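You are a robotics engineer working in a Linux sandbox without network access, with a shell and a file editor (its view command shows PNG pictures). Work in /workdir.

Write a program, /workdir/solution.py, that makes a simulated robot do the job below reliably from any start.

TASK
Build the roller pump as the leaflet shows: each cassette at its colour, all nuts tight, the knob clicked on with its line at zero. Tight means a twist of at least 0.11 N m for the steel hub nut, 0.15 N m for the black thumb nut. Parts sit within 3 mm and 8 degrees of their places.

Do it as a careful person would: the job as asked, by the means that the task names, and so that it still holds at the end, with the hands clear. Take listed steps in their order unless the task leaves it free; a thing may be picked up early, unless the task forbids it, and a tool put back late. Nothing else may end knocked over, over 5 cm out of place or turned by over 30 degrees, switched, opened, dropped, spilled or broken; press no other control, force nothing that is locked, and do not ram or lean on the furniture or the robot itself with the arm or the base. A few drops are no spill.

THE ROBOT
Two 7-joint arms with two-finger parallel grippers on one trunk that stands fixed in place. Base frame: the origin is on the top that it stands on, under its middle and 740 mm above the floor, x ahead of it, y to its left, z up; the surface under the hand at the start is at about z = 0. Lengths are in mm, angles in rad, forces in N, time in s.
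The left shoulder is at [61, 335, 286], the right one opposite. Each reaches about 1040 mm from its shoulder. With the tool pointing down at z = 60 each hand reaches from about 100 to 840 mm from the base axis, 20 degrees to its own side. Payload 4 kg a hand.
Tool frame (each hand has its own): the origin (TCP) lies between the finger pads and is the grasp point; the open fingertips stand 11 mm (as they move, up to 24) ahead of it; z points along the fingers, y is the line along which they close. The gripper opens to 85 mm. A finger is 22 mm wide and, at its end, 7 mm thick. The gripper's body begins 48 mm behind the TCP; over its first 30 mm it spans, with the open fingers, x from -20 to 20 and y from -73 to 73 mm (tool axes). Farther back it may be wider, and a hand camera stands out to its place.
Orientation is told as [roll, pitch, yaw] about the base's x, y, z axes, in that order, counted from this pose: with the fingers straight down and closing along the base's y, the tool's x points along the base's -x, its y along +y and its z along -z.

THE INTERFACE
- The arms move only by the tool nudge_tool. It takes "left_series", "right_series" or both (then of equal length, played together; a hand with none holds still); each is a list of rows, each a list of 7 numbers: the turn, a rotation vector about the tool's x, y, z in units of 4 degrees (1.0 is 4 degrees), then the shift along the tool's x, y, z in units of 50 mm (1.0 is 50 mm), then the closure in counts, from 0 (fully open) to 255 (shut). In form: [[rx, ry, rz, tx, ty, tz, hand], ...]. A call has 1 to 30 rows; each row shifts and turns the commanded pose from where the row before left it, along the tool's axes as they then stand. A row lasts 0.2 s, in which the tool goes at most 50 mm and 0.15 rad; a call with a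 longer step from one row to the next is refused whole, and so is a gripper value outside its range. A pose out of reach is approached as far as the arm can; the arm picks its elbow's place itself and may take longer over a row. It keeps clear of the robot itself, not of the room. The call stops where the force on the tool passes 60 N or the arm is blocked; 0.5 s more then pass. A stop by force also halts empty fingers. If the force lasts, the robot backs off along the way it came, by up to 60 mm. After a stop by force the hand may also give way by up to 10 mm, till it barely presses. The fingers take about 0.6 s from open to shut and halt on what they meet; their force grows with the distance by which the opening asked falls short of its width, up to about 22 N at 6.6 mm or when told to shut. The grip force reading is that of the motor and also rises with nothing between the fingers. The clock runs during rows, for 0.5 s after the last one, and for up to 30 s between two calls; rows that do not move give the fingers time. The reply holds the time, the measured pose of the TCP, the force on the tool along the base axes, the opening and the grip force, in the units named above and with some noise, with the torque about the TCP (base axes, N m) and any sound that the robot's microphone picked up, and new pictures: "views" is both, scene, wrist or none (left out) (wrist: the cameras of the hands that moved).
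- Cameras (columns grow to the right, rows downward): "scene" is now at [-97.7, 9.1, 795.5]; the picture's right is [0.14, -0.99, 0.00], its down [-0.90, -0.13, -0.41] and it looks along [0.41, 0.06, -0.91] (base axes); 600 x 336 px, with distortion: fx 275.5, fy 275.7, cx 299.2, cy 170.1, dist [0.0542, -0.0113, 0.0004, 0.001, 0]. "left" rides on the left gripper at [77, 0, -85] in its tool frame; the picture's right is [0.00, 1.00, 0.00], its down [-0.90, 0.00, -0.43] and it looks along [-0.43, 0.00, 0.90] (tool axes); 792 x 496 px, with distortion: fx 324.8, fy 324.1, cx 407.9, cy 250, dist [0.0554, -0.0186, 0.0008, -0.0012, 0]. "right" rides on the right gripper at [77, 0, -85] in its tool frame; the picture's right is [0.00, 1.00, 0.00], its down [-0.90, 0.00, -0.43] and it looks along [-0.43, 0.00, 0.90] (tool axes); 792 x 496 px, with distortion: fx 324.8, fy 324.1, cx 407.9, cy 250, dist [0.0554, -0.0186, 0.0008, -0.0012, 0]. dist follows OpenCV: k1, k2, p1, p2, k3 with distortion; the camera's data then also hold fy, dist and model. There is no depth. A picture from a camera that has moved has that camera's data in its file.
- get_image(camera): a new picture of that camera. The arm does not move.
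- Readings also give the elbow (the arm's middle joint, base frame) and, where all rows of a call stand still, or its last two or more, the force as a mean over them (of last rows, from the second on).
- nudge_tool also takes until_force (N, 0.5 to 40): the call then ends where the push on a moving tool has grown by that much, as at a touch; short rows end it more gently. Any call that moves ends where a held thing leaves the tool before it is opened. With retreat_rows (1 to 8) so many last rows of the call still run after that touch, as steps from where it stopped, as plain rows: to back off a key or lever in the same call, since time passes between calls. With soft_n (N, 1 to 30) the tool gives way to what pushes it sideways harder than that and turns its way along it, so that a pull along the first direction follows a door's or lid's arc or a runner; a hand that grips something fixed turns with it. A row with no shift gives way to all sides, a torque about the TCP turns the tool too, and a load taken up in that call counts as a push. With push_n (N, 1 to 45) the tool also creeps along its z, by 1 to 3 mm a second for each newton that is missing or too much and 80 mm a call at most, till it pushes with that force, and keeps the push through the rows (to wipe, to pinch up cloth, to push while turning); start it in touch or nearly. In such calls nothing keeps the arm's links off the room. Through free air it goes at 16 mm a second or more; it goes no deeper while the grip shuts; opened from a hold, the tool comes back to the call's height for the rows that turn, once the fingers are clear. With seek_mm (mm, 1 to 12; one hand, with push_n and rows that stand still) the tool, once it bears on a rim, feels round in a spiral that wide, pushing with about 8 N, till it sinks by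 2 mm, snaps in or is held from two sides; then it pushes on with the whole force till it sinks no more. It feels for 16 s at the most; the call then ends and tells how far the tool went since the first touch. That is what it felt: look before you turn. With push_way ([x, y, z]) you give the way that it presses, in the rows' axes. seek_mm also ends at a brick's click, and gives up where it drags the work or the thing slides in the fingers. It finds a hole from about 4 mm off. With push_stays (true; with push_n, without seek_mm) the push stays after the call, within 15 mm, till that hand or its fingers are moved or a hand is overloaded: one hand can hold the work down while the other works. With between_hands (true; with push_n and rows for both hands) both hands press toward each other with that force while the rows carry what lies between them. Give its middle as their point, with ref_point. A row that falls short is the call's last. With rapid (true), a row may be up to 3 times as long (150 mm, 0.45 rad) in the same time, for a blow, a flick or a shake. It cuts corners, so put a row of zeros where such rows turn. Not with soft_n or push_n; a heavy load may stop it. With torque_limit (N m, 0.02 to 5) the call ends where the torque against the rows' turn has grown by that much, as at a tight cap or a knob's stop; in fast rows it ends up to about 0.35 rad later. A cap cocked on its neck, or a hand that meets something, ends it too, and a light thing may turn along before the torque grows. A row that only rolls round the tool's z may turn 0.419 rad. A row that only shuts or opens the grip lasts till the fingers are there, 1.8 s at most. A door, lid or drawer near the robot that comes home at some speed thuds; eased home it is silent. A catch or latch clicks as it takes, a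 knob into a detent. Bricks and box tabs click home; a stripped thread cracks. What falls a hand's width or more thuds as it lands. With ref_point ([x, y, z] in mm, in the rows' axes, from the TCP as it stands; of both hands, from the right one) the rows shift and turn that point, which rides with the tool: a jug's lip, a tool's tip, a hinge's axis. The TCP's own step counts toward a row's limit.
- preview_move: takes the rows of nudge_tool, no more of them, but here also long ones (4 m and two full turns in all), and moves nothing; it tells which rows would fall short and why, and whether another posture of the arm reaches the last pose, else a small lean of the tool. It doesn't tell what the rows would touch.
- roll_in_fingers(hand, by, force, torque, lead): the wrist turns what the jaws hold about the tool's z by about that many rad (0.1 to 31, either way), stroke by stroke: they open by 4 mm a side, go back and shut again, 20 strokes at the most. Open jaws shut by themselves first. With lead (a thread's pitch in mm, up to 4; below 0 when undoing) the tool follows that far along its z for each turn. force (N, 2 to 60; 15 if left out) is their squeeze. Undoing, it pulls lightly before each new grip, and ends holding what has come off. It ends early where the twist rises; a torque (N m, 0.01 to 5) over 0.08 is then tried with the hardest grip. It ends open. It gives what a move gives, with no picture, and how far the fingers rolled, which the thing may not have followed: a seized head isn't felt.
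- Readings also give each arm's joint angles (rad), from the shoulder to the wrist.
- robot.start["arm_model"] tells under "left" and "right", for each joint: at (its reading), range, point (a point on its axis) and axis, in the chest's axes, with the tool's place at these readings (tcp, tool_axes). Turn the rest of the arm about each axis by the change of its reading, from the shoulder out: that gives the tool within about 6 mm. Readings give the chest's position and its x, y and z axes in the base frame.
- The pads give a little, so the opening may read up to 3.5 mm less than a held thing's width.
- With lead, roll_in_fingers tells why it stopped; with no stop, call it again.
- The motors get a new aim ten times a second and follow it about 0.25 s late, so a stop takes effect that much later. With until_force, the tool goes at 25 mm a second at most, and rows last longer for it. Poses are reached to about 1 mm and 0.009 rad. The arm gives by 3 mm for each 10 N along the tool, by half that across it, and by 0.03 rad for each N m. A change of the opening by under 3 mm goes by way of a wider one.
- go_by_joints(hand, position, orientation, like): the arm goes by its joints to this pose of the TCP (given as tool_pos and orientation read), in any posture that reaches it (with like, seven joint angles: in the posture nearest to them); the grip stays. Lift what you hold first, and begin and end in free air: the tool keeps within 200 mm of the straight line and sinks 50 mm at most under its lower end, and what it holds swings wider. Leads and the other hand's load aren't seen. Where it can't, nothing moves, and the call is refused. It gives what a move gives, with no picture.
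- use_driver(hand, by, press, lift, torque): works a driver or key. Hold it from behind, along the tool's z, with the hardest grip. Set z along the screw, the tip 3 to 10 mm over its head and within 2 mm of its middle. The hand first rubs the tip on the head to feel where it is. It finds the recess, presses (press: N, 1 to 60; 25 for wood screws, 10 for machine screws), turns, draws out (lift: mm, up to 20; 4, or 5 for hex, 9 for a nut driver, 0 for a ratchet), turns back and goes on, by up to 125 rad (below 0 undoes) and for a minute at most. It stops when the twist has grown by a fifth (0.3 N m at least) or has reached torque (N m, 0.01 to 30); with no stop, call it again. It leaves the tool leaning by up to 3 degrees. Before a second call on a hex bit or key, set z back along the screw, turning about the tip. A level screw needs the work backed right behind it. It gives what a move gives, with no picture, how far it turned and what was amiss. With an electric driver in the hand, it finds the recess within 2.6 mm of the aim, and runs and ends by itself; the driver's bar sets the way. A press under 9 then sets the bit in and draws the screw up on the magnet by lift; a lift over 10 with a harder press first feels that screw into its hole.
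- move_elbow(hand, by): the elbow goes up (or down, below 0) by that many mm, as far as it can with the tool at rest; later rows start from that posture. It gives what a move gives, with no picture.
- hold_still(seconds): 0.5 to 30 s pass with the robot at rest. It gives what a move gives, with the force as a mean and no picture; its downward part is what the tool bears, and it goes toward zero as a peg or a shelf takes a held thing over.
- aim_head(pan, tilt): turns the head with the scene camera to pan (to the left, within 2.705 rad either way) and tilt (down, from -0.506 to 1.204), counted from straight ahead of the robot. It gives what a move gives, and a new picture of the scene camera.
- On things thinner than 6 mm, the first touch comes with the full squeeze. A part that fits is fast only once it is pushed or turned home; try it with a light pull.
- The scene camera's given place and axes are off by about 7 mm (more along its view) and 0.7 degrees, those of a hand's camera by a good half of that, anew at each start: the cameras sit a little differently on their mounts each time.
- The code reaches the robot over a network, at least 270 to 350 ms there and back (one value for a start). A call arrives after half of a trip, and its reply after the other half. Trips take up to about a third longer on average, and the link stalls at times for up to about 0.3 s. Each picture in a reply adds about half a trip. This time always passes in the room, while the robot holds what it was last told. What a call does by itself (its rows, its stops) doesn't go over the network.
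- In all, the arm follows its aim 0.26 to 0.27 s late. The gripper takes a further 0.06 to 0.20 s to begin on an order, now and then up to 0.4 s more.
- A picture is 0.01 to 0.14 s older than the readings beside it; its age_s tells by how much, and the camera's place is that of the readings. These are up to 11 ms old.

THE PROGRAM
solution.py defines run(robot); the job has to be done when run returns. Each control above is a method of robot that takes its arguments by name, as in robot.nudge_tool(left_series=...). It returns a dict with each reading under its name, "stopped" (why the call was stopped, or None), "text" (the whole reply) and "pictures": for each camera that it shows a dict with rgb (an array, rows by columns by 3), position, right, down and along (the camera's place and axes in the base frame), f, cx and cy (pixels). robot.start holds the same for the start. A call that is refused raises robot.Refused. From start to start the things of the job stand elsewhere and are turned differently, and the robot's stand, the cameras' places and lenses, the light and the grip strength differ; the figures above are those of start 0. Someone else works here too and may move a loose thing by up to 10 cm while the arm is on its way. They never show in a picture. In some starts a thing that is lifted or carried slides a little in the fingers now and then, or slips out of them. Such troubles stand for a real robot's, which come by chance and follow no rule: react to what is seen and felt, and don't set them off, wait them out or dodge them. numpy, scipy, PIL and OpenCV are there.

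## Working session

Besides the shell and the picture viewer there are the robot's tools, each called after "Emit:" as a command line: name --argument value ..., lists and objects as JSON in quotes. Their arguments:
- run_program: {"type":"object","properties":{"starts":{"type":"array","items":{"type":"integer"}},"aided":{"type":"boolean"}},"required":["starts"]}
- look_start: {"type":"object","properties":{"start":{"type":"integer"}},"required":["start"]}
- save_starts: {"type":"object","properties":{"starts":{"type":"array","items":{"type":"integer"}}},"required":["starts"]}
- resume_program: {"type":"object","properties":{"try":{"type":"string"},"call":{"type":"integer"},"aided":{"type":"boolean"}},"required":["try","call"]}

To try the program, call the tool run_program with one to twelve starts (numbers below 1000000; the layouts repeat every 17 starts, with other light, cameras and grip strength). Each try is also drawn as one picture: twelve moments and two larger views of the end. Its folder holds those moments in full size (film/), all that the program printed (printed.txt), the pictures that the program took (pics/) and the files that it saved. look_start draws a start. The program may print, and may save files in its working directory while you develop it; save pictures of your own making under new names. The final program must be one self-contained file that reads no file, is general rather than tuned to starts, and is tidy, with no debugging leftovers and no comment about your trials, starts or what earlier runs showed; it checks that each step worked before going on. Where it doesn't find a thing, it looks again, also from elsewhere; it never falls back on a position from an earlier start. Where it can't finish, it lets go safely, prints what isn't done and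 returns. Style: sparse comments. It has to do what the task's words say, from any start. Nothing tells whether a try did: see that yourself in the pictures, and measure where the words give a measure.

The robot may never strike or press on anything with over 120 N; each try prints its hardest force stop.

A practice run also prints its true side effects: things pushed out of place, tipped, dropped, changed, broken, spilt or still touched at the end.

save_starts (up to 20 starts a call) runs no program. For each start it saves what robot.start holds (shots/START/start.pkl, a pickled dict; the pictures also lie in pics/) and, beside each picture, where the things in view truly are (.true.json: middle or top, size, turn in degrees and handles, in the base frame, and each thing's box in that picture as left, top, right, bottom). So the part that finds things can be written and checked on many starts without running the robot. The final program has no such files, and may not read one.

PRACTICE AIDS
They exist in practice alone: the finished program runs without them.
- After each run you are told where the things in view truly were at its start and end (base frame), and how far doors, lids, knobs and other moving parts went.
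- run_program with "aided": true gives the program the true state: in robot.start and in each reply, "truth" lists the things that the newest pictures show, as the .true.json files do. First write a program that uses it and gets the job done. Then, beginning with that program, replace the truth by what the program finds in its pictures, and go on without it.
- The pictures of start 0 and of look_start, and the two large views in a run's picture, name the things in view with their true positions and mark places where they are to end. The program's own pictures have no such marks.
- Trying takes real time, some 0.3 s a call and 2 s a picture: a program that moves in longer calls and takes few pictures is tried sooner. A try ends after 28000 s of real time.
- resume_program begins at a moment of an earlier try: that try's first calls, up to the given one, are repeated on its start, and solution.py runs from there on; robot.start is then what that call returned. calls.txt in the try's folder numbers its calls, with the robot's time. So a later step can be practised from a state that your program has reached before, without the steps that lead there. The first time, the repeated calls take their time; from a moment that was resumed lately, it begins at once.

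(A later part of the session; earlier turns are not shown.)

View /tmp/a.png

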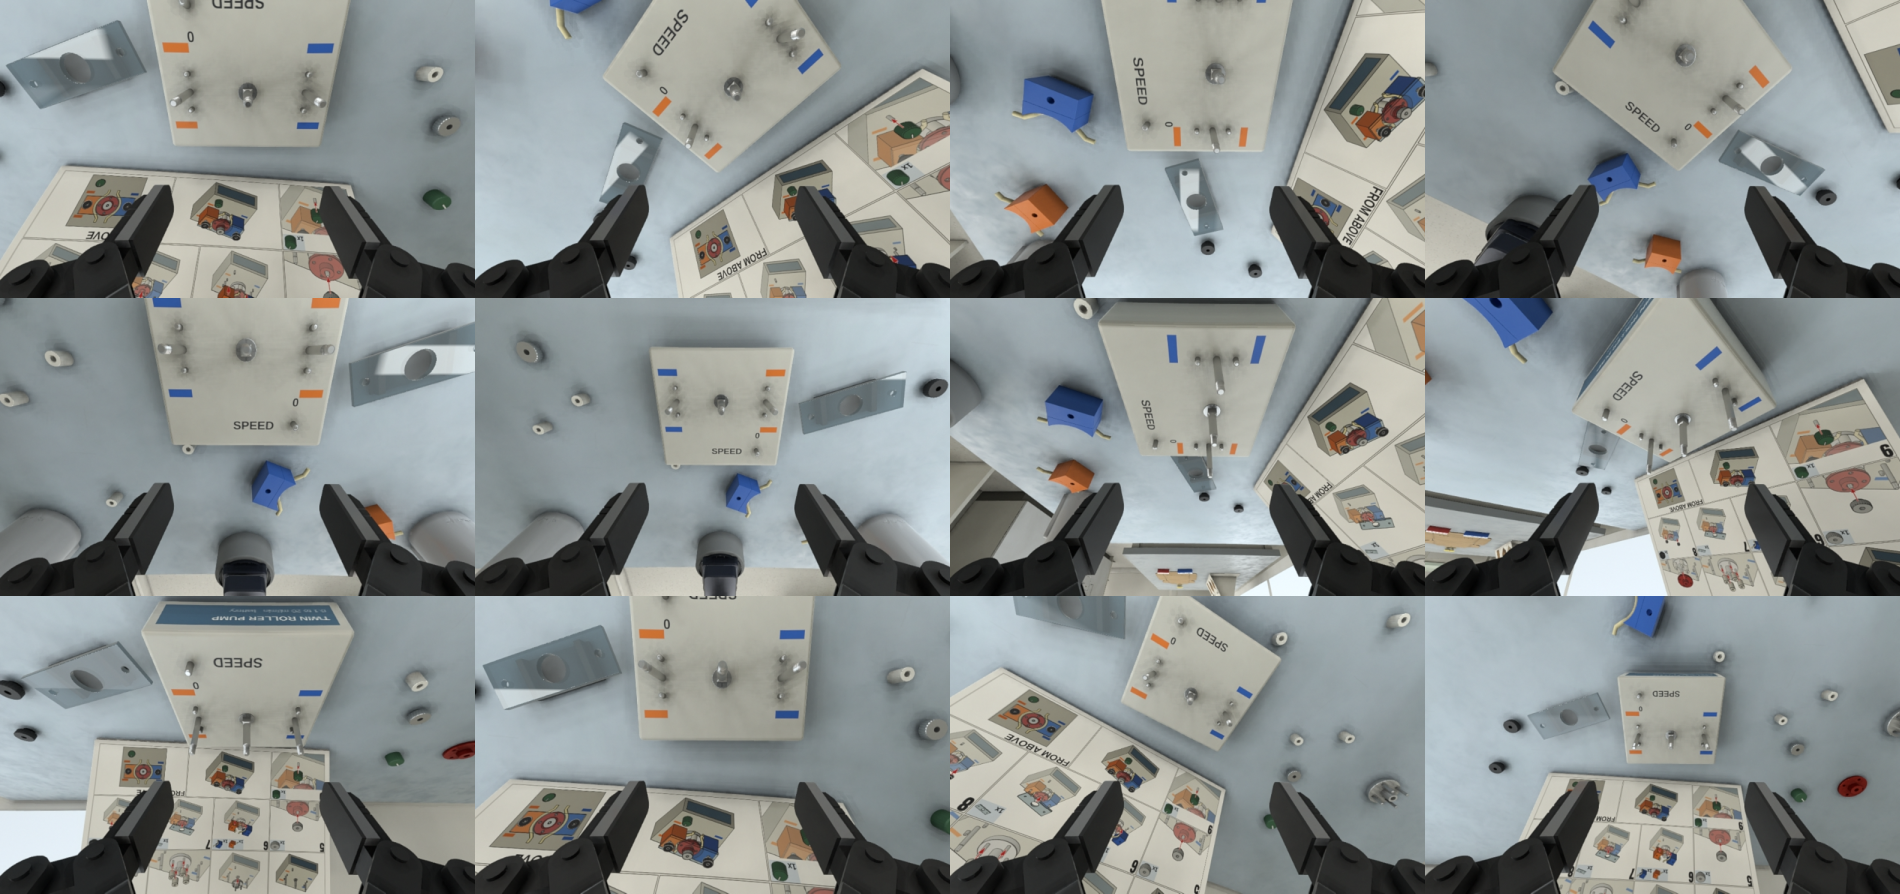

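```bash
cd /workdir/dev && cat > vis0.py <<'E'
import pickle, json, numpy as np, cv2
from scipy.spatial.transform import Rotation as Rot
from scipy.optimize import least_squares
R0 = np.diag([-1.0, 1.0, -1.0])
def rot_of(rpy): return Rot.from_euler('xyz', rpy).as_matrix() @ R0
def rv(v): return Rot.from_rotvec(v).as_matrix()
def rz(a): return rv([0,0,a])
class View:
    def __init__(s, pic, pos=None, axes=None):
        s.pic = pic
        s.rgb = pic['rgb'].astype(np.float32)
        s.pos = np.array(pic['position'], float) if pos is None else pos
        if axes is None:
            u,_,vt = np.linalg.svd(np.array([pic['right'], pic['down'], pic['along']]).T); axes = u@vt
        s.axes = axes
        s.K = np.array([[pic['f'],0,pic['cx']],[0,pic['fy'],pic['cy']],[0,0,1.]]); s.D = np.array(pic['dist'],float)
    def project(s, P):
        q = (np.asarray(P,float) - s.pos) @ s.axes
        x, y = q[...,0]/q[...,2], q[...,1]/q[...,2]
        k1,k2,p1,p2,k3 = s.D
        r2 = x*x+y*y; k = 1+r2*(k1+r2*(k2+r2*k3))
        return np.stack([s.K[0,0]*(x*k+2*p1*x*y+p2*(r2+2*x*x))+s.K[0,2], s.K[1,1]*(y*k+p1*(r2+2*y*y)+2*p2*x*y)+s.K[1,2]],-1)
    def ray(s, uv):
        n = cv2.undistortPoints(np.asarray(uv,float).reshape(-1,1,2), s.K, s.D).reshape(-1,2)
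        return np.c_[n, np.ones(len(n))] @ s.axes.T
    def on_plane(s, uv, z):
        d = s.ray(uv); return s.pos + d*((z-s.pos[2])/d[:,2])[:,None]
    def sample(s, uv, img=None, interp=cv2.INTER_LINEAR):
        uv = uv.astype(np.float32)
        return cv2.remap(s.rgb if img is None else img, uv[...,0], uv[...,1], interp)
    def flat(s, c, half, res, ex=(1,0,0), ey=(0,1,0)):
        g = np.arange(-half, half+1e-6, res)
        P = np.array(c,float) + g[None,:,None]*np.array(ex,float) - g[:,None,None]*np.array(ey,float)
        return s.sample(s.project(P), interp=cv2.INTER_CUBIC)
def save(name, img): cv2.imwrite(name, np.clip(img,0,255).astype(np.uint8)[:,:,::-1])
E
cat > cal1.py <<'E'
from vis0 import *
L=[x for x in pickle.load(open('../runs/004_start0/log.pkl','rb')) if x[0]=='cal']
V=[View(r['pictures'][h]) for t,h,r in L]
T=[(np.array(r['read'][h+'_tool_pos']), rot_of(r['read'][h+'_orientation'])) for t,h,r in L]
marks=np.array([[-20,66],[56,66],[-20,-66],[56,-66]],float)
obs=[]
for i,v in enumerate(V):
    im=v.rgb
    for k,m in enumerate(marks):
        uv=v.project([323+m[0],m[1],56])
        ch=(im[...,2]-im[...,0]) if k<2 else (im[...,0]-im[...,2])
        n,lab,st,ce=cv2.connectedComponentsWithStats((ch>(50 if k<2 else 90)).astype(np.uint8))
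        d=np.linalg.norm(ce[1:]-uv,axis=1); j=d.argmin()+1
        x,y,w,h,a=st[j]
        if d.min()>22 or x<3 or y<3 or a<60: continue
        msk=cv2.dilate((lab==j).astype(np.uint8),np.ones((7,7)))>0
        ring=cv2.dilate(msk.astype(np.uint8),np.ones((3,3)))>0
        bg=np.median(ch[ring&~msk]); w=np.clip((ch-bg)/(np.percentile(ch[lab==j],70)-bg),0,1)*msk
        ys,xs=np.nonzero(w); w=w[ys,xs]
        P=v.on_plane(np.c_[xs,ys],56); dist=((P-v.pos)@v.axes[:,2]); w=w*dist**3
        c=(P*w[:,None]).sum(0)/w.sum()
        area=(w.sum()/(v.pos[2]-56))/324.8/324.1
        obs.append((i,k,v.project(c),area))
print(len(obs), np.round([o[3] for o in obs]))
med=np.median([o[3] for o in obs]); obs=[o for o in obs if abs(o[3]/med-1)<0.1]; print(len(obs))
MR=np.array([[0,1,0],[-0.9023,0,-0.431],[-0.431,0,0.9023]]).T
import copy
def cams(x,mode):
    out=[]
    for v,(p,R) in zip(V,T):
        w=copy.copy(v)
        if mode=='tool':
            w.pos=p+R@(np.array([77,0,-85.])+x[:3]); w.axes=R@MR@rv(x[3:6])
        elif mode=='given':
            w.pos=v.pos+v.axes@MR.T@x[:3]; w.axes=v.axes@rv(x[3:6])
        elif mode=='given+base':
            w.pos=v.pos+v.axes@MR.T@x[:3]; w.axes=rv(x[18:21])@v.axes@rv(x[3:6])
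        out.append(w)
    return out
for mode in ('tool','given','given+base'):
    def res(x):
        W=cams(x,mode); P=x[6:18].reshape(4,3)
        return np.concatenate([W[i].project(P[k])-uv for i,k,uv,_ in obs]+[x[18:]*1e-3])
    x0=np.r_[np.zeros(6),np.c_[marks+[323,0],[56]*4].ravel(),0,0,0]
    s=least_squares(res,x0,loss='soft_l1',f_scale=0.3)
    print(mode,'rms',np.sqrt(np.mean(s.fun**2)).round(3),s.x[:6].round(4),s.x[18:].round(4)); print(s.x[6:18].reshape(4,3).round(2))
    r=s.fun[:-3].reshape(-1,2)
    print([r[[j for j,o in enumerate(obs) if o[0]==i]].mean(0).round(2).tolist() for i in range(12)])
    pickle.dump(s.x,open(f'/tmp/cal_{mode}.pkl','wb'))
E
python3 cal1.py
```

```text
40 [179. 166. 178. 167. 176. 168. 162. 163. 167. 178. 164. 176. 169. 172.
 157. 167. 163. 169. 168. 172. 155. 157. 169. 166. 159. 156. 165. 166.
 181. 172. 182. 170. 162. 157. 170. 165. 153. 153. 156. 160.]
40
tool rms 0.238 [-3.1596e+00 -1.1136e+00  6.9531e+00 -1.0400e-02 -2.7000e-03 -3.1000e-03] [0. 0. 0.]
[[303.79  61.62  60.43]
 [372.88  61.51  60.25]
 [303.39 -61.41  60.39]
 [372.37 -61.76  60.28]]
[[0.31, 0.27], [-0.18, 0.07], [0.06, -0.22], [0.33, -0.17], [-0.26, -0.01], [-0.06, 0.1], [-0.04, 0.33], [-0.22, -0.27], [-0.63, -0.29], [0.0, -0.08], [0.01, 0.02], [0.23, -0.07]]
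given rms 0.199 [-2.8461e+00 -4.5710e-01  6.0547e+00 -1.1600e-02 -4.6000e-03 -8.1000e-03] [0. 0. 0.]
[[303.21  62.52  59.99]
 [372.35  62.71  59.93]
 [303.34 -60.84  59.67]
 [372.54 -60.85  59.51]]
[[-0.16, 0.07], [0.16, -0.07], [-0.05, -0.05], [-0.12, -0.05], [-0.14, -0.15], [0.36, 0.16], [-0.16, -0.03], [0.07, 0.41], [0.19, -0.34], [0.22, 0.08], [-0.17, -0.14], [-0.1, -0.06]]
given+base rms 0.131 [-2.5687e+00 -9.9340e-01  6.5810e+00 -1.3200e-02 -1.4000e-03 -9.7000e-03] [-0.0041  0.0013 -0.0017]
[[302.89  61.57  59.67]
 [371.94  61.8   59.57]
 [303.15 -61.54  59.95]
 [372.18 -61.47  59.9 ]]
[[-0.13, 0.02], [0.18, -0.02], [0.01, -0.01], [0.0, 0.03], [0.03, -0.06], [0.01, 0.11], [-0.07, -0.21], [-0.01, 0.29], [0.19, -0.16], [0.02, -0.01], [-0.06, -0.01], [0.05, 0.0]]
```

```bash
cd /workdir/dev && cat > cal2.py <<'E'
from vis0 import *
L=[x for x in pickle.load(open('../runs/004_start0/log.pkl','rb')) if x[0]=='cal']
V=[View(r['pictures'][h]) for t,h,r in L]
T=[(np.array(r['read'][h+'_tool_pos']), rot_of(r['read'][h+'_orientation'])) for t,h,r in L]
MR=np.array([[0,1,0],[-0.9023,0,-0.431],[-0.431,0,0.9023]]).T
u,_,vt=np.linalg.svd(MR); MR=u@vt
def res(x):
    o=[]
    for v,(p,R) in zip(V,T):
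        o+=list(p+R@x[:3]+x[6:9]-v.pos)+list(100*Rot.from_matrix(v.axes.T@rv(x[9:12])@R@MR@rv(x[3:6])).as_rotvec())
    return np.array(o)
s=least_squares(res,np.r_[77,0,-85,np.zeros(9)])
print(s.x.round(4)); print(s.fun.reshape(-1,6).round(2))
E
python3 cal2.py
```

```text
[ 7.68312e+01  8.02000e-02 -8.44647e+01  1.00000e-03  7.00000e-04
 -1.50000e-03 -4.71800e-01  3.47600e-01 -3.94400e-01  2.40000e-03
 -8.00000e-04 -1.20000e-03]
[[-0.2  -0.17 -0.03  0.   -0.06 -0.  ]
 [-0.02  0.08 -0.1   0.01  0.05  0.02]
 [-0.1  -0.09  0.12  0.04 -0.   -0.02]
 [-0.16  0.13  0.02  0.   -0.02 -0.07]
 [ 0.06  0.01 -0.23 -0.    0.02  0.05]
 [-0.04 -0.29 -0.03 -0.01 -0.02  0.02]
 [-0.2   0.31 -0.01 -0.02  0.05 -0.  ]
 [ 0.38 -0.05  0.3   0.01 -0.1   0.04]
 [-0.    0.14 -0.23 -0.11  0.13 -0.09]
 [ 0.1   0.07 -0.1   0.1   0.01  0.07]
 [-0.03 -0.28  0.15 -0.03  0.04 -0.09]
 [ 0.21  0.13  0.13  0.01 -0.07  0.06]]
```

```bash
cd /workdir/dev && cat >> vis0.py <<'E'
_a=np.radians(25.5)
MR=np.array([[0,1,0],[-np.cos(_a),0,-np.sin(_a)],[-np.sin(_a),0,np.cos(_a)]]).T
def grid(img,c0,c1,half,res,step=10):
    img=np.ascontiguousarray(np.clip(img,0,255).astype(np.uint8))
    for k in np.arange(np.ceil((c0-half)/step)*step,c0+half,step):
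        x=int(round((k-c0+half)/res)); img[::4,x]=(255,255,0); cv2.putText(img,'%d'%k,(x+2,12),0,0.4,(255,0,0))
    for k in np.arange(np.ceil((c1-half)/step)*step,c1+half,step):
        y=int(round((c1+half-k)/res)); img[y,::4]=(255,255,0); cv2.putText(img,'%d'%k,(2,y-2),0,0.4,(255,0,0))
    return img
E
cat > meas1.py <<'E'
from vis0 import *
x=pickle.load(open('/tmp/cal_given+base.pkl','rb'))
def mk(pic):
    v=View(pic); v.pos=v.pos+v.axes@MR.T@x[:3]; v.axes=rv(x[18:21])@v.axes@rv(x[3:6]); return v
L=[mk(r['pictures'][h]) for t,h,r in pickle.load(open('../runs/004_start0/log.pkl','rb')) if t=='cal']
M=[mk(r['pictures'][h]) for t,h,r in pickle.load(open('../runs/003_start0/log.pkl','rb')) if h=='right']
a=grid(L[4].flat([323,0,59.8],90,0.2),0,0,90,0.2)
b=grid(L[8].flat([337.5,0,90],90,0.2,ex=(0,-1,0),ey=(0,0,1)),0,90,90,0.2)
save('/tmp/a.png',np.hstack([a,b]))
E
python3 meas1.py
```

```text
(no output)
```

View /tmp/a.png

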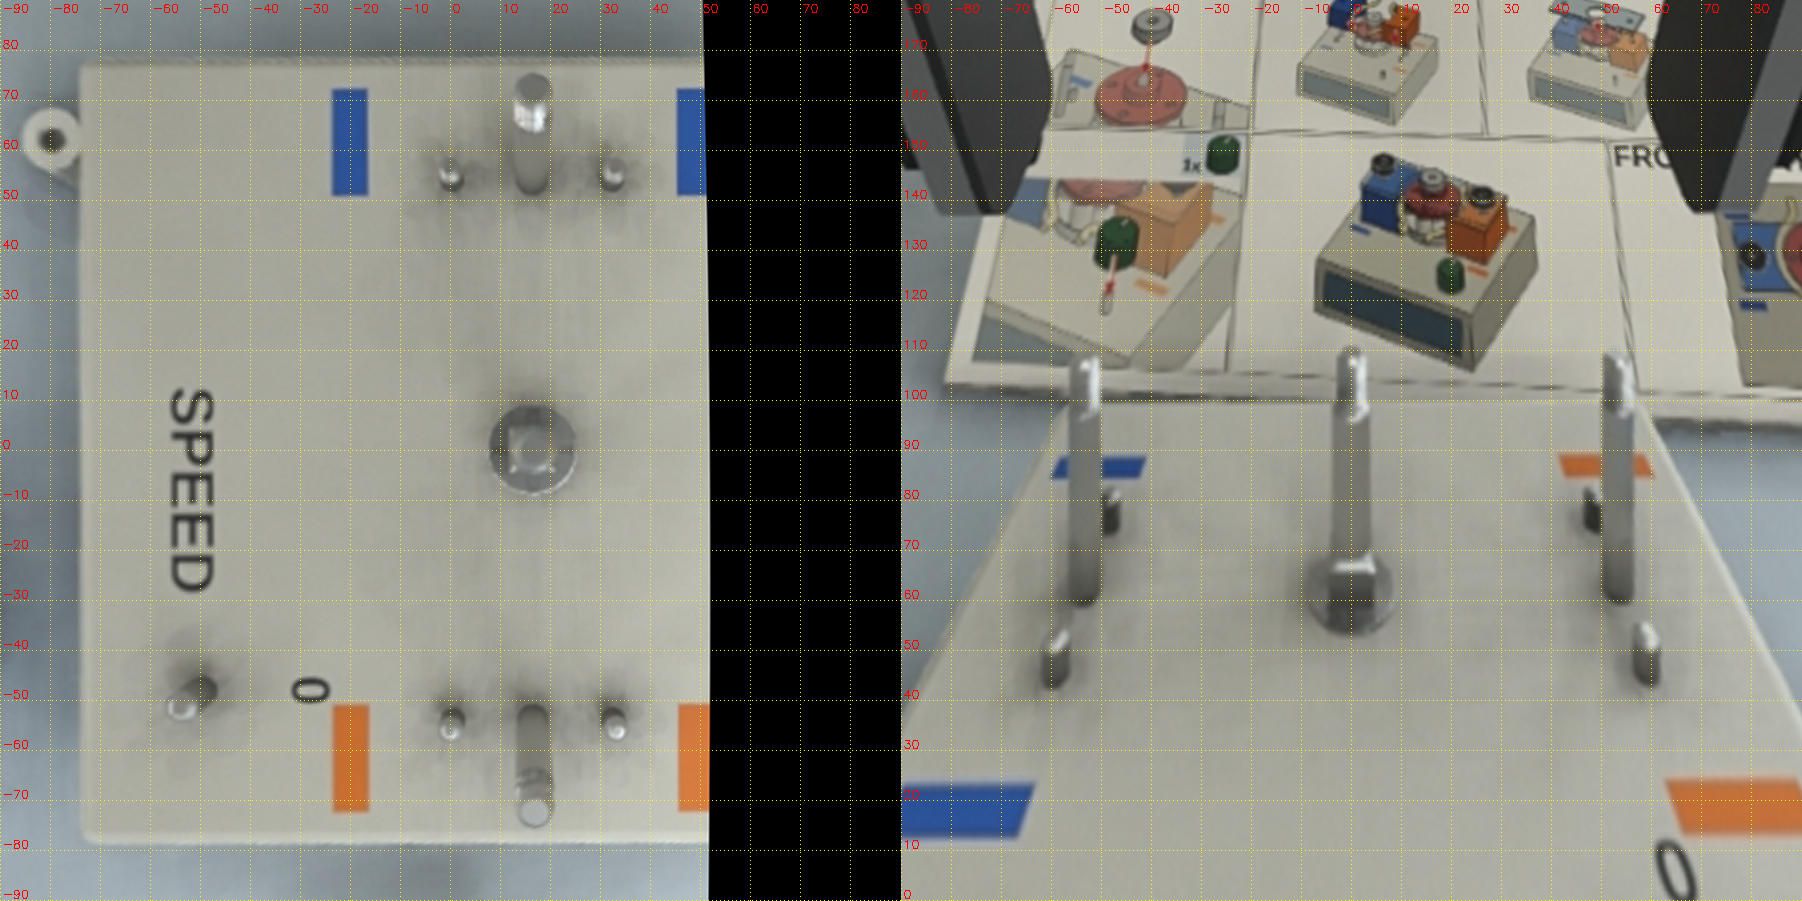

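```bash
cd /workdir/dev
cat > lib1.py <<'E'
import pickle
import numpy as np
import cv2
from scipy.spatial.transform import Rotation as Rot

R0 = np.diag([-1.0, 1.0, -1.0])
UNIT_R = np.radians(4.0)
TAU = 2 * np.pi
LOG = []

def rv(v): return Rot.from_rotvec(v).as_matrix()
def log(R): return Rot.from_matrix(R).as_rotvec()
def wrap(a, period=TAU): return (a + period / 2) % period - period / 2
def attitude(yaw, lean=(0.0, 0.0)):
    return rv([lean[0], lean[1], 0]) @ rv([0, 0, yaw]) @ R0
def yaw_lean(R):
    axis = np.cross([0, 0, -1.0], R[:, 2]); s = np.linalg.norm(axis)
    lean = axis * (np.arctan2(s, -R[2, 2]) / s if s > 1e-9 else 1.0)
    M = rv(-lean) @ R @ R0
    return np.arctan2(M[1, 0], M[0, 0]), lean[:2]

class Arm:
    def __init__(s, robot, name):
        s.robot, s.name = robot, name
        s.side = 1 if name == 'left' else -1
        s.base = np.array([60.0, 330.0 * s.side])
        s.grip = 0
        s.take(robot.start)
    def take(s, r):
        s.r = r
        s.p = np.array(r[s.name + '_tool_pos'], float)
        s.R = Rot.from_euler('xyz', r[s.name + '_orientation']).as_matrix() @ R0
        s.f = np.array(r.get(s.name + '_mean force', r[s.name + '_force']), float)
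        s.tq = np.array(r[s.name + '_wrist_torque'], float)
        s.w = r[s.name + '_width']
        s.q = np.array(r[s.name + '_joint angles'])
        return r
    def azimuth(s, p): return np.arctan2(p[1] - s.base[1], p[0] - s.base[0])
    def rows(s, poses):
        out, p, R = [], s.p, s.R
        for tp, tR in poses:
            out.append([float(x) for x in (*(log(R.T @ tR) / UNIT_R), *(R.T @ (tp - p) / 50.0), s.grip)])
            p, R = tp, tR
        return out
    def path(s, p0, R0_, twist0, p1, R1, step=45.0):
        (y0, l0), (y1, l1) = yaw_lean(R0_), yaw_lean(R1)
        d0 = twist0 + wrap(s.azimuth(p0) - y0 - twist0)
        d1 = (s.azimuth(p1) - y1) % TAU
        fine = []
        for t in np.linspace(0, 1, 201):
            p = p0 + t * (p1 - p0)
            fine.append((p, attitude(s.azimuth(p) - (d0 + t * (d1 - d0)), l0 + t * (l1 - l0))))
        out, last = [], fine[0]
        for a, b in zip(fine, fine[1:]):
            if np.linalg.norm(b[0] - last[0]) > step or np.linalg.norm(log(last[1].T @ b[1])) > 0.14:
                out.append(a); last = a
        return out + [fine[-1]], d1
    def twist(s): return np.pi + s.side * s.q[6]
    def play(s, rows, **kw):
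        while rows:
            a = dict(kw)
            if len(rows) > 30: a.pop('views', None)
            r = s.take(s.robot.nudge_tool(**{s.name + '_series': rows[:30]}, **a))
            rows = rows[30:]
            if r['stopped']:
                break
        return r
    def still(s, n=1): return [[0.0] * 6 + [float(s.grip)]] * n
    def go(s, p, R=None, step=45.0, still=0, **kw):
        R = s.R if R is None else R
        p = np.array(p, float)
        r = s.play(s.rows(s.path(s.p, s.R, s.twist(), p, R, step)[0]) + s.still(still), **kw)
        e = np.linalg.norm(s.p - p)
        if r['stopped'] or (e > 6 and not kw.get('until_force')): print('!!', s.name, 'to', p.round(), 'at', s.p, r['stopped'], s.q)
        return r
    def shot(s, tag):
        r = s.play(s.still(1), views='wrist')
        LOG.append((tag, s.name, r))
        return r
    def polar(s, az, r, z):
        return np.array([s.base[0] + r * np.cos(az), s.base[1] + r * np.sin(az), z])
E
cat > ex3.py <<'E'

def run(robot):
    L, R = Arm(robot, 'left'), Arm(robot, 'right')
    things = {}
    def note(r):
        for t in r['truth']: things[(t['name'], tuple(t['centre']))] = t
    note(robot.start)
    for a in (L, R):
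        a.go([a.p[0] - 20, a.p[1], 360], attitude(0))
        a.go(a.polar(0, 330, 340), attitude(-np.pi / 2))
    for a, ring in ((R, ((-45, 260), (-35, 440), (5, 440), (45, 440), (65, 250), (10, 250))), (L, ((5, 260), (5, 440), (-35, 440), (-60, 260)))):
        for az, rad in ring:
            az = np.radians(az)
            a.go(a.polar(az, rad, 295), attitude(az - np.pi), still=2)
            note(a.shot('survey'))
            print(a.name, a.p, a.q, a.r[a.name + '_elbow'])
        a.go(a.polar(0, 330, 340), attitude(-np.pi / 2))
    print(len(things))
    pickle.dump((LOG, list(things.values()), robot.start), open('log.pkl', 'wb'))
E
cat lib1.py ex3.py > ../solution.py
```

```text
(no output)
```

Emit:
run_program --starts '[6,13]' --aided true

```text
start 6: the program ran to its end; ended at 65 s after 27 calls; force stops 0; side effects: none; picture: runs/005_start6/film.png
truly, at the start (base frame, mm): pump rotor middle [300.0, 285.0, 16.0], turned -77.0 degrees; pump roller middle [103.0, -128.0, 9.0], turned 139.0 degrees; pump roller middle [121.0, 128.0, 9.0], turned 72.0 degrees; pump roller middle [319.0, 60.0, 9.0], turned -11.0 degrees; pump roller middle [264.0, 73.0, 9.0], turned -42.0 degrees; rotor plate middle [191.0, 0.0, 7.0], turned -137.0 degrees; blue hose cassette middle [174.0, -332.0, 18.0], turned -120.0 degrees; orange hose cassette middle [-7.0, -449.0, 18.0], turned 27.0 degrees; pump guard middle [315.0, -323.0, 16.0], turned -71.0 degrees; steel hub nut middle [402.0, 117.0, 7.0], turned 15.0 degrees; black thumb nut middle [239.0, -511.0, 7.0], turned 41.0 degrees; black thumb nut middle [293.0, -453.0, 7.0], turned 0.0 degrees; speed knob middle [430.0, 212.0, 9.0], turned 178.0 degrees; leaflet middle [505.0, -212.0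, 133.0], turned -92.0 degrees; pump drive middle [273.0, -150.0, 54.0], turned -90.0 degrees; guard rest middle [315.0, -323.0, 7.0], turned -71.0 degrees
truly, at the end (base frame, mm): pump rotor middle [300.0, 285.0, 16.0], turned -77.0 degrees; pump roller middle [103.0, -128.0, 9.0], turned 139.0 degrees; pump roller middle [121.0, 128.0, 9.0], turned 72.0 degrees; pump roller middle [319.0, 60.0, 9.0], turned -11.0 degrees; pump roller middle [264.0, 73.0, 9.0], turned -42.0 degrees; rotor plate middle [191.0, 0.0, 7.0], turned -137.0 degrees; blue hose cassette middle [174.0, -332.0, 18.0], turned -120.0 degrees; orange hose cassette middle [-7.0, -449.0, 18.0], turned 27.0 degrees; pump guard middle [315.0, -323.0, 16.0], turned -71.0 degrees; steel hub nut middle [402.0, 117.0, 7.0], turned 15.0 degrees; black thumb nut middle [239.0, -511.0, 7.0], turned 41.0 degrees; black thumb nut middle [293.0, -453.0, 7.0], turned 0.0 degrees; speed knob middle [430.0, 212.0, 9.0], turned 178.0 degrees; leaflet middle [505.0, -212.0, 133.0], turned -92.0 degrees; guard rest middle [315.0, -323.0, 7.0], turned -71.0 degrees; pump drive middle [273.0, -150.0, 54.0], turned -90.0 degrees
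right [ 245.2 -515.5  294.8] [-0.874 -0.084 -0.075  1.981 -0.007  1.244  0.023] [33.5, -304.7, 705.9]
right [ 418.  -581.4  294. ] [-0.773  0.335 -0.225  1.503  0.082  1.311 -0.077] [155.2, -433.7, 683.7]
right [ 499.9 -291.8  295.1] [-0.267  0.38  -0.513  1.477  0.19   1.335 -0.169] [208.1, -378.3, 678.9]
right [371.5 -21.2 297.1] [ 0.269  0.421 -0.764  1.482  0.295  1.353 -0.265] [223.1, -293.1, 675.9]
right [ 165.1 -100.3  292.5] [ 0.129 -0.148 -0.852  1.99  -0.12   1.25   0.194] [-4.7, -345.6, 701.7]
right [ 304.6 -287.9  299.2] [-0.239 -0.12  -0.356  1.99  -0.038  1.267  0.077] [6.5, -323.3, 703.5]
left [319.7 353.1 294.2] [-0.531 -0.086 -0.396  1.977 -0.033  1.243  0.059] [22.4, 313.9, 703.3]
left [497.6 370.3 294.4] [-0.379  0.358 -0.407  1.492  0.143  1.319 -0.127] [192.6, 388.1, 677.8]
left [421.5  75.9 297.4] [ 0.168  0.408 -0.663  1.468  0.255  1.353 -0.237] [223.5, 309.3, 672.9]
left [189.  106.  294.4] [ 0.127 -0.117 -0.796  1.972 -0.093  1.25   0.154] [4.3, 343.9, 702.9]
16

start 13: the program ran to its end; ended at 58 s after 26 calls; force stops 0; side effects: none; picture: runs/005_start13/film.png
truly, at the start (base frame, mm): pump rotor middle [274.0, 153.0, 16.0], turned 178.0 degrees; pump roller middle [150.0, 239.0, 9.0], turned -166.0 degrees; pump roller middle [244.0, 238.0, 9.0], turned -41.0 degrees; pump roller middle [198.0, 169.0, 9.0], turned -127.0 degrees; pump roller middle [129.0, 313.0, 9.0], turned 30.0 degrees; rotor plate middle [68.0, 115.0, 7.0], turned 58.0 degrees; blue hose cassette middle [53.0, -178.0, 18.0], turned 12.0 degrees; orange hose cassette middle [167.0, -215.0, 18.0], turned -98.0 degrees; pump guard middle [301.0, -240.0, 16.0], turned -88.0 degrees; steel hub nut middle [339.0, 250.0, 7.0], turned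 -112.0 degrees; black thumb nut middle [146.0, -332.0, 7.0], turned -111.0 degrees; black thumb nut middle [235.0, -318.0, 7.0], turned 172.0 degrees; speed knob middle [277.0, 290.0, 9.0], turned -151.0 degrees; leaflet middle [454.0, -39.0, 133.0], turned -92.0 degrees; pump drive middle [223.0, 0.0, 54.0], turned -90.0 degrees; guard rest middle [301.0, -240.0, 7.0], turned -88.0 degrees
truly, at the end (base frame, mm): pump rotor middle [274.0, 153.0, 16.0], turned 178.0 degrees; pump roller middle [150.0, 239.0, 9.0], turned -166.0 degrees; pump roller middle [244.0, 238.0, 9.0], turned -41.0 degrees; pump roller middle [198.0, 169.0, 9.0], turned -127.0 degrees; pump roller middle [129.0, 313.0, 9.0], turned 30.0 degrees; rotor plate middle [68.0, 115.0, 7.0], turned 58.0 degrees; blue hose cassette middle [53.0, -178.0, 18.0], turned 12.0 degrees; orange hose cassette middle [167.0, -215.0, 18.0], turned -98.0 degrees; pump guard middle [301.0, -240.0, 16.0], turned -88.0 degrees; steel hub nut middle [339.0, 250.0, 7.0], turned -112.0 degrees; black thumb nut middle [146.0, -332.0, 7.0], turned -111.0 degrees; black thumb nut middle [235.0, -318.0, 7.0], turned 172.0 degrees; speed knob middle [277.0, 290.0, 9.0], turned -151.0 degrees; guard rest middle [301.0, -240.0, 7.0], turned -88.0 degrees; leaflet middle [454.0, -39.0, 133.0], turned -92.0 degrees
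right [ 244.5 -513.9  294.5] [-0.044 -0.141  0.66   2.005  0.086  1.244 -0.113] [4.4, -334.1, 704.0]
right [ 420.1 -583.5  295. ] [-0.148  0.365  0.674  1.515 -0.23   1.342  0.229] [211.5, -362.8, 674.4]
right [ 494.3 -291.4  293.5] [ 0.368  0.328  0.396  1.524 -0.131  1.318  0.133] [190.7, -286.0, 681.7]
right [375.  -18.9 294.7] [ 0.857  0.333  0.112  1.492 -0.035  1.318  0.044] [153.6, -229.9, 684.6]
right [ 163.8 -104.1  294.5] [ 1.023 -0.112 -0.096  2.005 -0.014  1.253  0.021] [43.0, -373.0, 703.2]
right [ 305.6 -285.4  298.1] [ 0.63  -0.143  0.389  2.012  0.059  1.26  -0.089] [20.1, -369.0, 702.1]
left [319.5 353.  294.1] [ 0.311 -0.106  0.36   1.998  0.044  1.243 -0.056] [19.3, 346.6, 705.1]
left [499.1 368.  294.6] [ 0.241  0.342  0.464  1.51  -0.152  1.325  0.148] [203.5, 304.3, 680.8]
left [418.8  79.  297. ] [ 0.702  0.323  0.134  1.503 -0.045  1.321  0.044] [163.8, 248.9, 685.9]
left [190.1 105.2 295.7] [ 0.913 -0.089 -0.11   1.981 -0.016  1.25   0.031] [41.4, 365.2, 706.4]
16
```

```bash
cd /workdir/dev; cat > mont.py <<'E'
import sys,pickle,cv2,numpy as np
def mont(ims,cols,scale,out='/tmp/a.png'):
    ims=[cv2.resize(np.ascontiguousarray(i),None,fx=scale,fy=scale,interpolation=cv2.INTER_AREA if scale<1 else cv2.INTER_CUBIC) for i in ims]
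    while len(ims)%cols: ims.append(np.zeros_like(ims[0]))
    cv2.imwrite(out,np.clip(np.vstack([np.hstack(ims[i:i+cols]) for i in range(0,len(ims),cols)]),0,255).astype(np.uint8)[:,:,::-1])
if __name__=='__main__':
    L=pickle.load(open(sys.argv[1]+'/log.pkl','rb'))[0]
    mont([r['pictures'][h]['rgb'] for t,h,r in L],4,0.6)
E
python3 mont.py ../runs/005_start13
```

```text
(no output)
```

View /tmp/a.png

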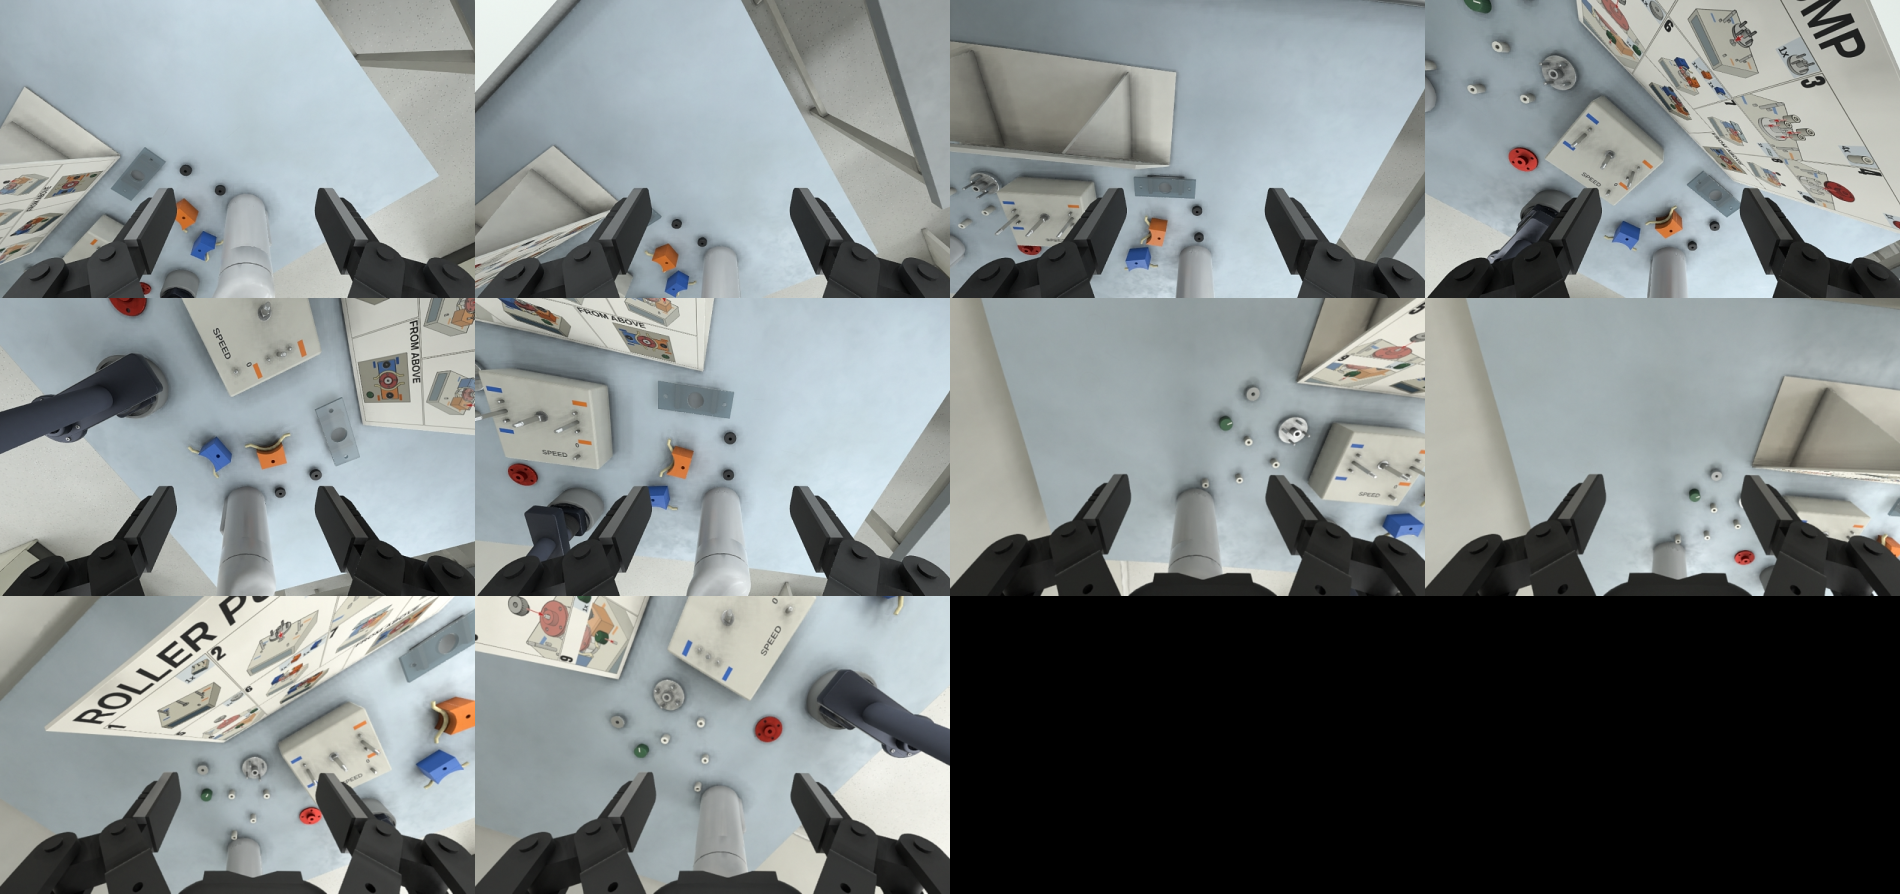

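```bash
cd /workdir/dev && cat >> lib1.py <<'E'
    def settle(s, p, R, tol=0.4, tries=6):
        for i in range(tries):
            if np.linalg.norm(s.p - p) < tol: break
            s.play(s.rows([(np.array(p, float), R)]) + s.still(1))
        return i
    def jaws(s, width):
        s.grip = float(np.clip(round((85 - width) * 3), 0, 255))
        return s.play(s.still(1))

def tip(w):
    return 11 + 13 / 14.15 * (np.sqrt(57.15 ** 2 - (37.6 - (85 - w) / 2) ** 2) - 43.0)

def cam_pose_for(target, dist, R, row=170):
    along = np.array([-0.431, 0, 0.902]); dn = np.array([-0.902, 0, -0.431])
    d = along + dn * (row - 250) / 325.0
    d /= np.linalg.norm(d)
    return np.array(target, float) - R @ (np.array([77.0, 0, -85.0]) + d * dist)
E
cat > ex4.py <<'E'

def run(robot):
    L, R = Arm(robot, 'left'), Arm(robot, 'right')
    rad = np.radians
    def park(a):
        if a.p[2] < 300: a.go([a.p[0], a.p[1], 300], a.R)
        a.go(a.polar(0, 330, 340), attitude(-np.pi / 2))
    park(L)
    for a in (R, L):
        for yaw in (-0.2, -1.57, -3.14, -4.4) if a is R else (-1.2, -2.3, -3.4, -4.7):
            A = attitude(yaw)
            a.go(cam_pose_for([337, 0, 60], 175, A, 150), A, still=2); a.shot('cal')
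        park(a)
    # fingertip reach
    L.go([330, 330, 60], attitude(-1.57))
    for w in (85, 56, 25, 14, 0):
        L.jaws(w); L.go([330, 330, tip(w) + 5], attitude(-1.57))
        r = L.go([330, 330, tip(w) - 5], attitude(-1.57), step=1.0, until_force=3)
        print('touch', w, L.w, tip(w).round(1), L.p, L.f, r['stopped'])
        L.play(L.still(4)); print('   after', L.p, L.f)
        L.go([330, 330, 40], attitude(-1.57))
    def show(a, b, name, xy, yaw, width, ztip, top):
        A = attitude(yaw)
        a.go([*xy, 140], A, still=1); a.jaws(85); a.shot(name + ' hover')
        z = ztip + tip(width)
        a.go([*xy, top + 24], A, still=1); a.shot(name + ' low')
        a.jaws(width + 16)
        a.go([*xy, z + 2], A, step=10); n = a.settle([*xy, z], A)
        p = a.p.copy()
        a.jaws(0); print(name, 'settle', n, p, 'after', a.p, 'w', a.w, a.r[a.name + '_grasp_force'], a.f)
        a.go([*xy, z + 25], A, step=10, still=4); print('  weight', a.f, a.w); a.shot(name + ' held')
        a.go([*xy, 250], A)
        s = a.side
        H = attitude(-np.pi / 2 * 1, (-s * rad(80), 0)) if a is L else attitude(-np.pi / 2, (rad(80), 0))
        here = np.array([340, s * 60, 290.0])
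        a.go(here, H, still=2); a.shot(name + ' lean')
        tgt = a.p + a.R[:, 2] * 20
        for tilt in (80, 30):
            B = attitude(np.pi / 2 * s, (s * rad(tilt), 0))
            b.go(cam_pose_for(tgt, 135, B, 130), B, still=2); b.shot(name + ' under')
        park(b)
        a.go([*xy, 250], A); a.go([*xy, z + 8], A); a.go([*xy, z + 0.5], A, step=3); a.jaws(width + 16); a.go([*xy, 140], A)
    show(L, R, 'rotor', (334, 426), rad(-75), 56, 1.2, 32)
    show(L, R, 'plate', (485, 399), rad(-101), 22, 7, 14)
    show(L, R, 'roller', (285, 273), rad(-90), 14.5, 5, 18)
    show(L, R, 'hub', (390, 249), rad(-90), 25, 3, 14)
    show(L, R, 'knob', (507, 288), rad(-136), 26, 4, 18)
    park(L)
    show(R, L, 'guard', (325, -185), rad(-72), 50, 11, 19)
    show(R, L, 'blue', (162, -47), rad(-113), 50, 16, 36)
    pickle.dump((LOG,), open('log.pkl', 'wb'))
E
cat > meas2.py <<'E'
from meas1 import *
v=M[15]
a=grid(v.flat([162,-47,36],50,0.125,ex=rz(np.radians(67))[:,0],ey=rz(np.radians(67))[:,1]),0,0,50,0.125)
v=M[13]
b=grid(v.flat([325,-185,19],80,0.2,ex=rz(np.radians(-72))[:,0],ey=rz(np.radians(-72))[:,1]),0,0,80,0.2)
save('/tmp/a.png',np.hstack([a,b]))
E
python3 meas2.py
```

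```text
(no output)
```

View /tmp/a.png

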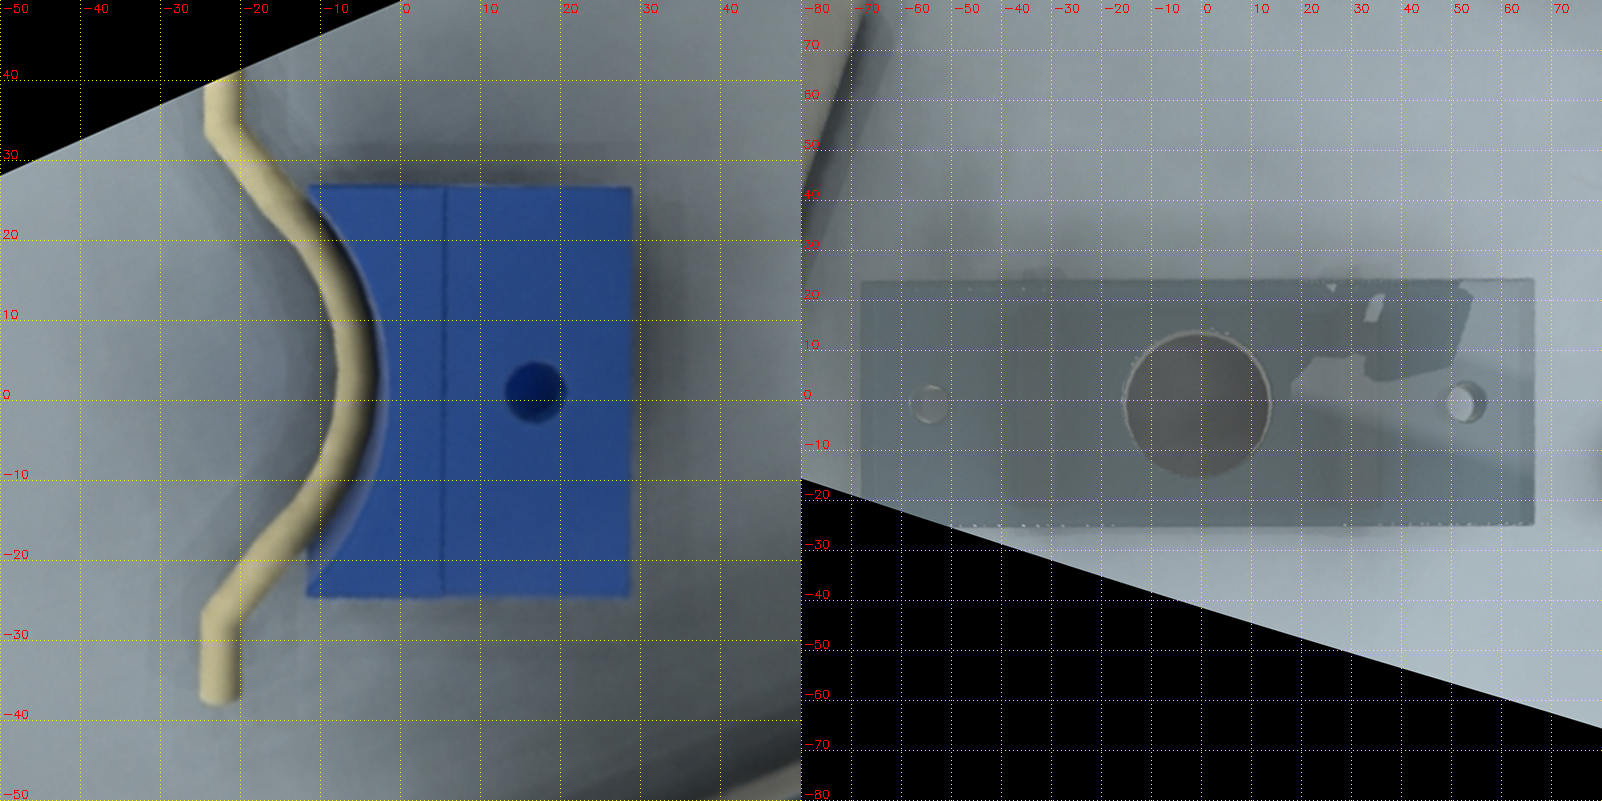

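```bash
cd /workdir/dev && python3 - <<'E'
s=open('ex4.py').read()
s=s.replace("H = attitude(-np.pi / 2 * 1, (-s * rad(80), 0))","H = attitude(np.pi / 2, (-s * rad(80), 0))")
s=s.replace("(162, -47), rad(-113), 50, 16, 36","(167.5, -34.1), rad(-113), 52, 16, 36")
open('ex4.py','w').write(s)
E
cat lib1.py ex4.py > ../solution.py
```

```text
(no output)
```

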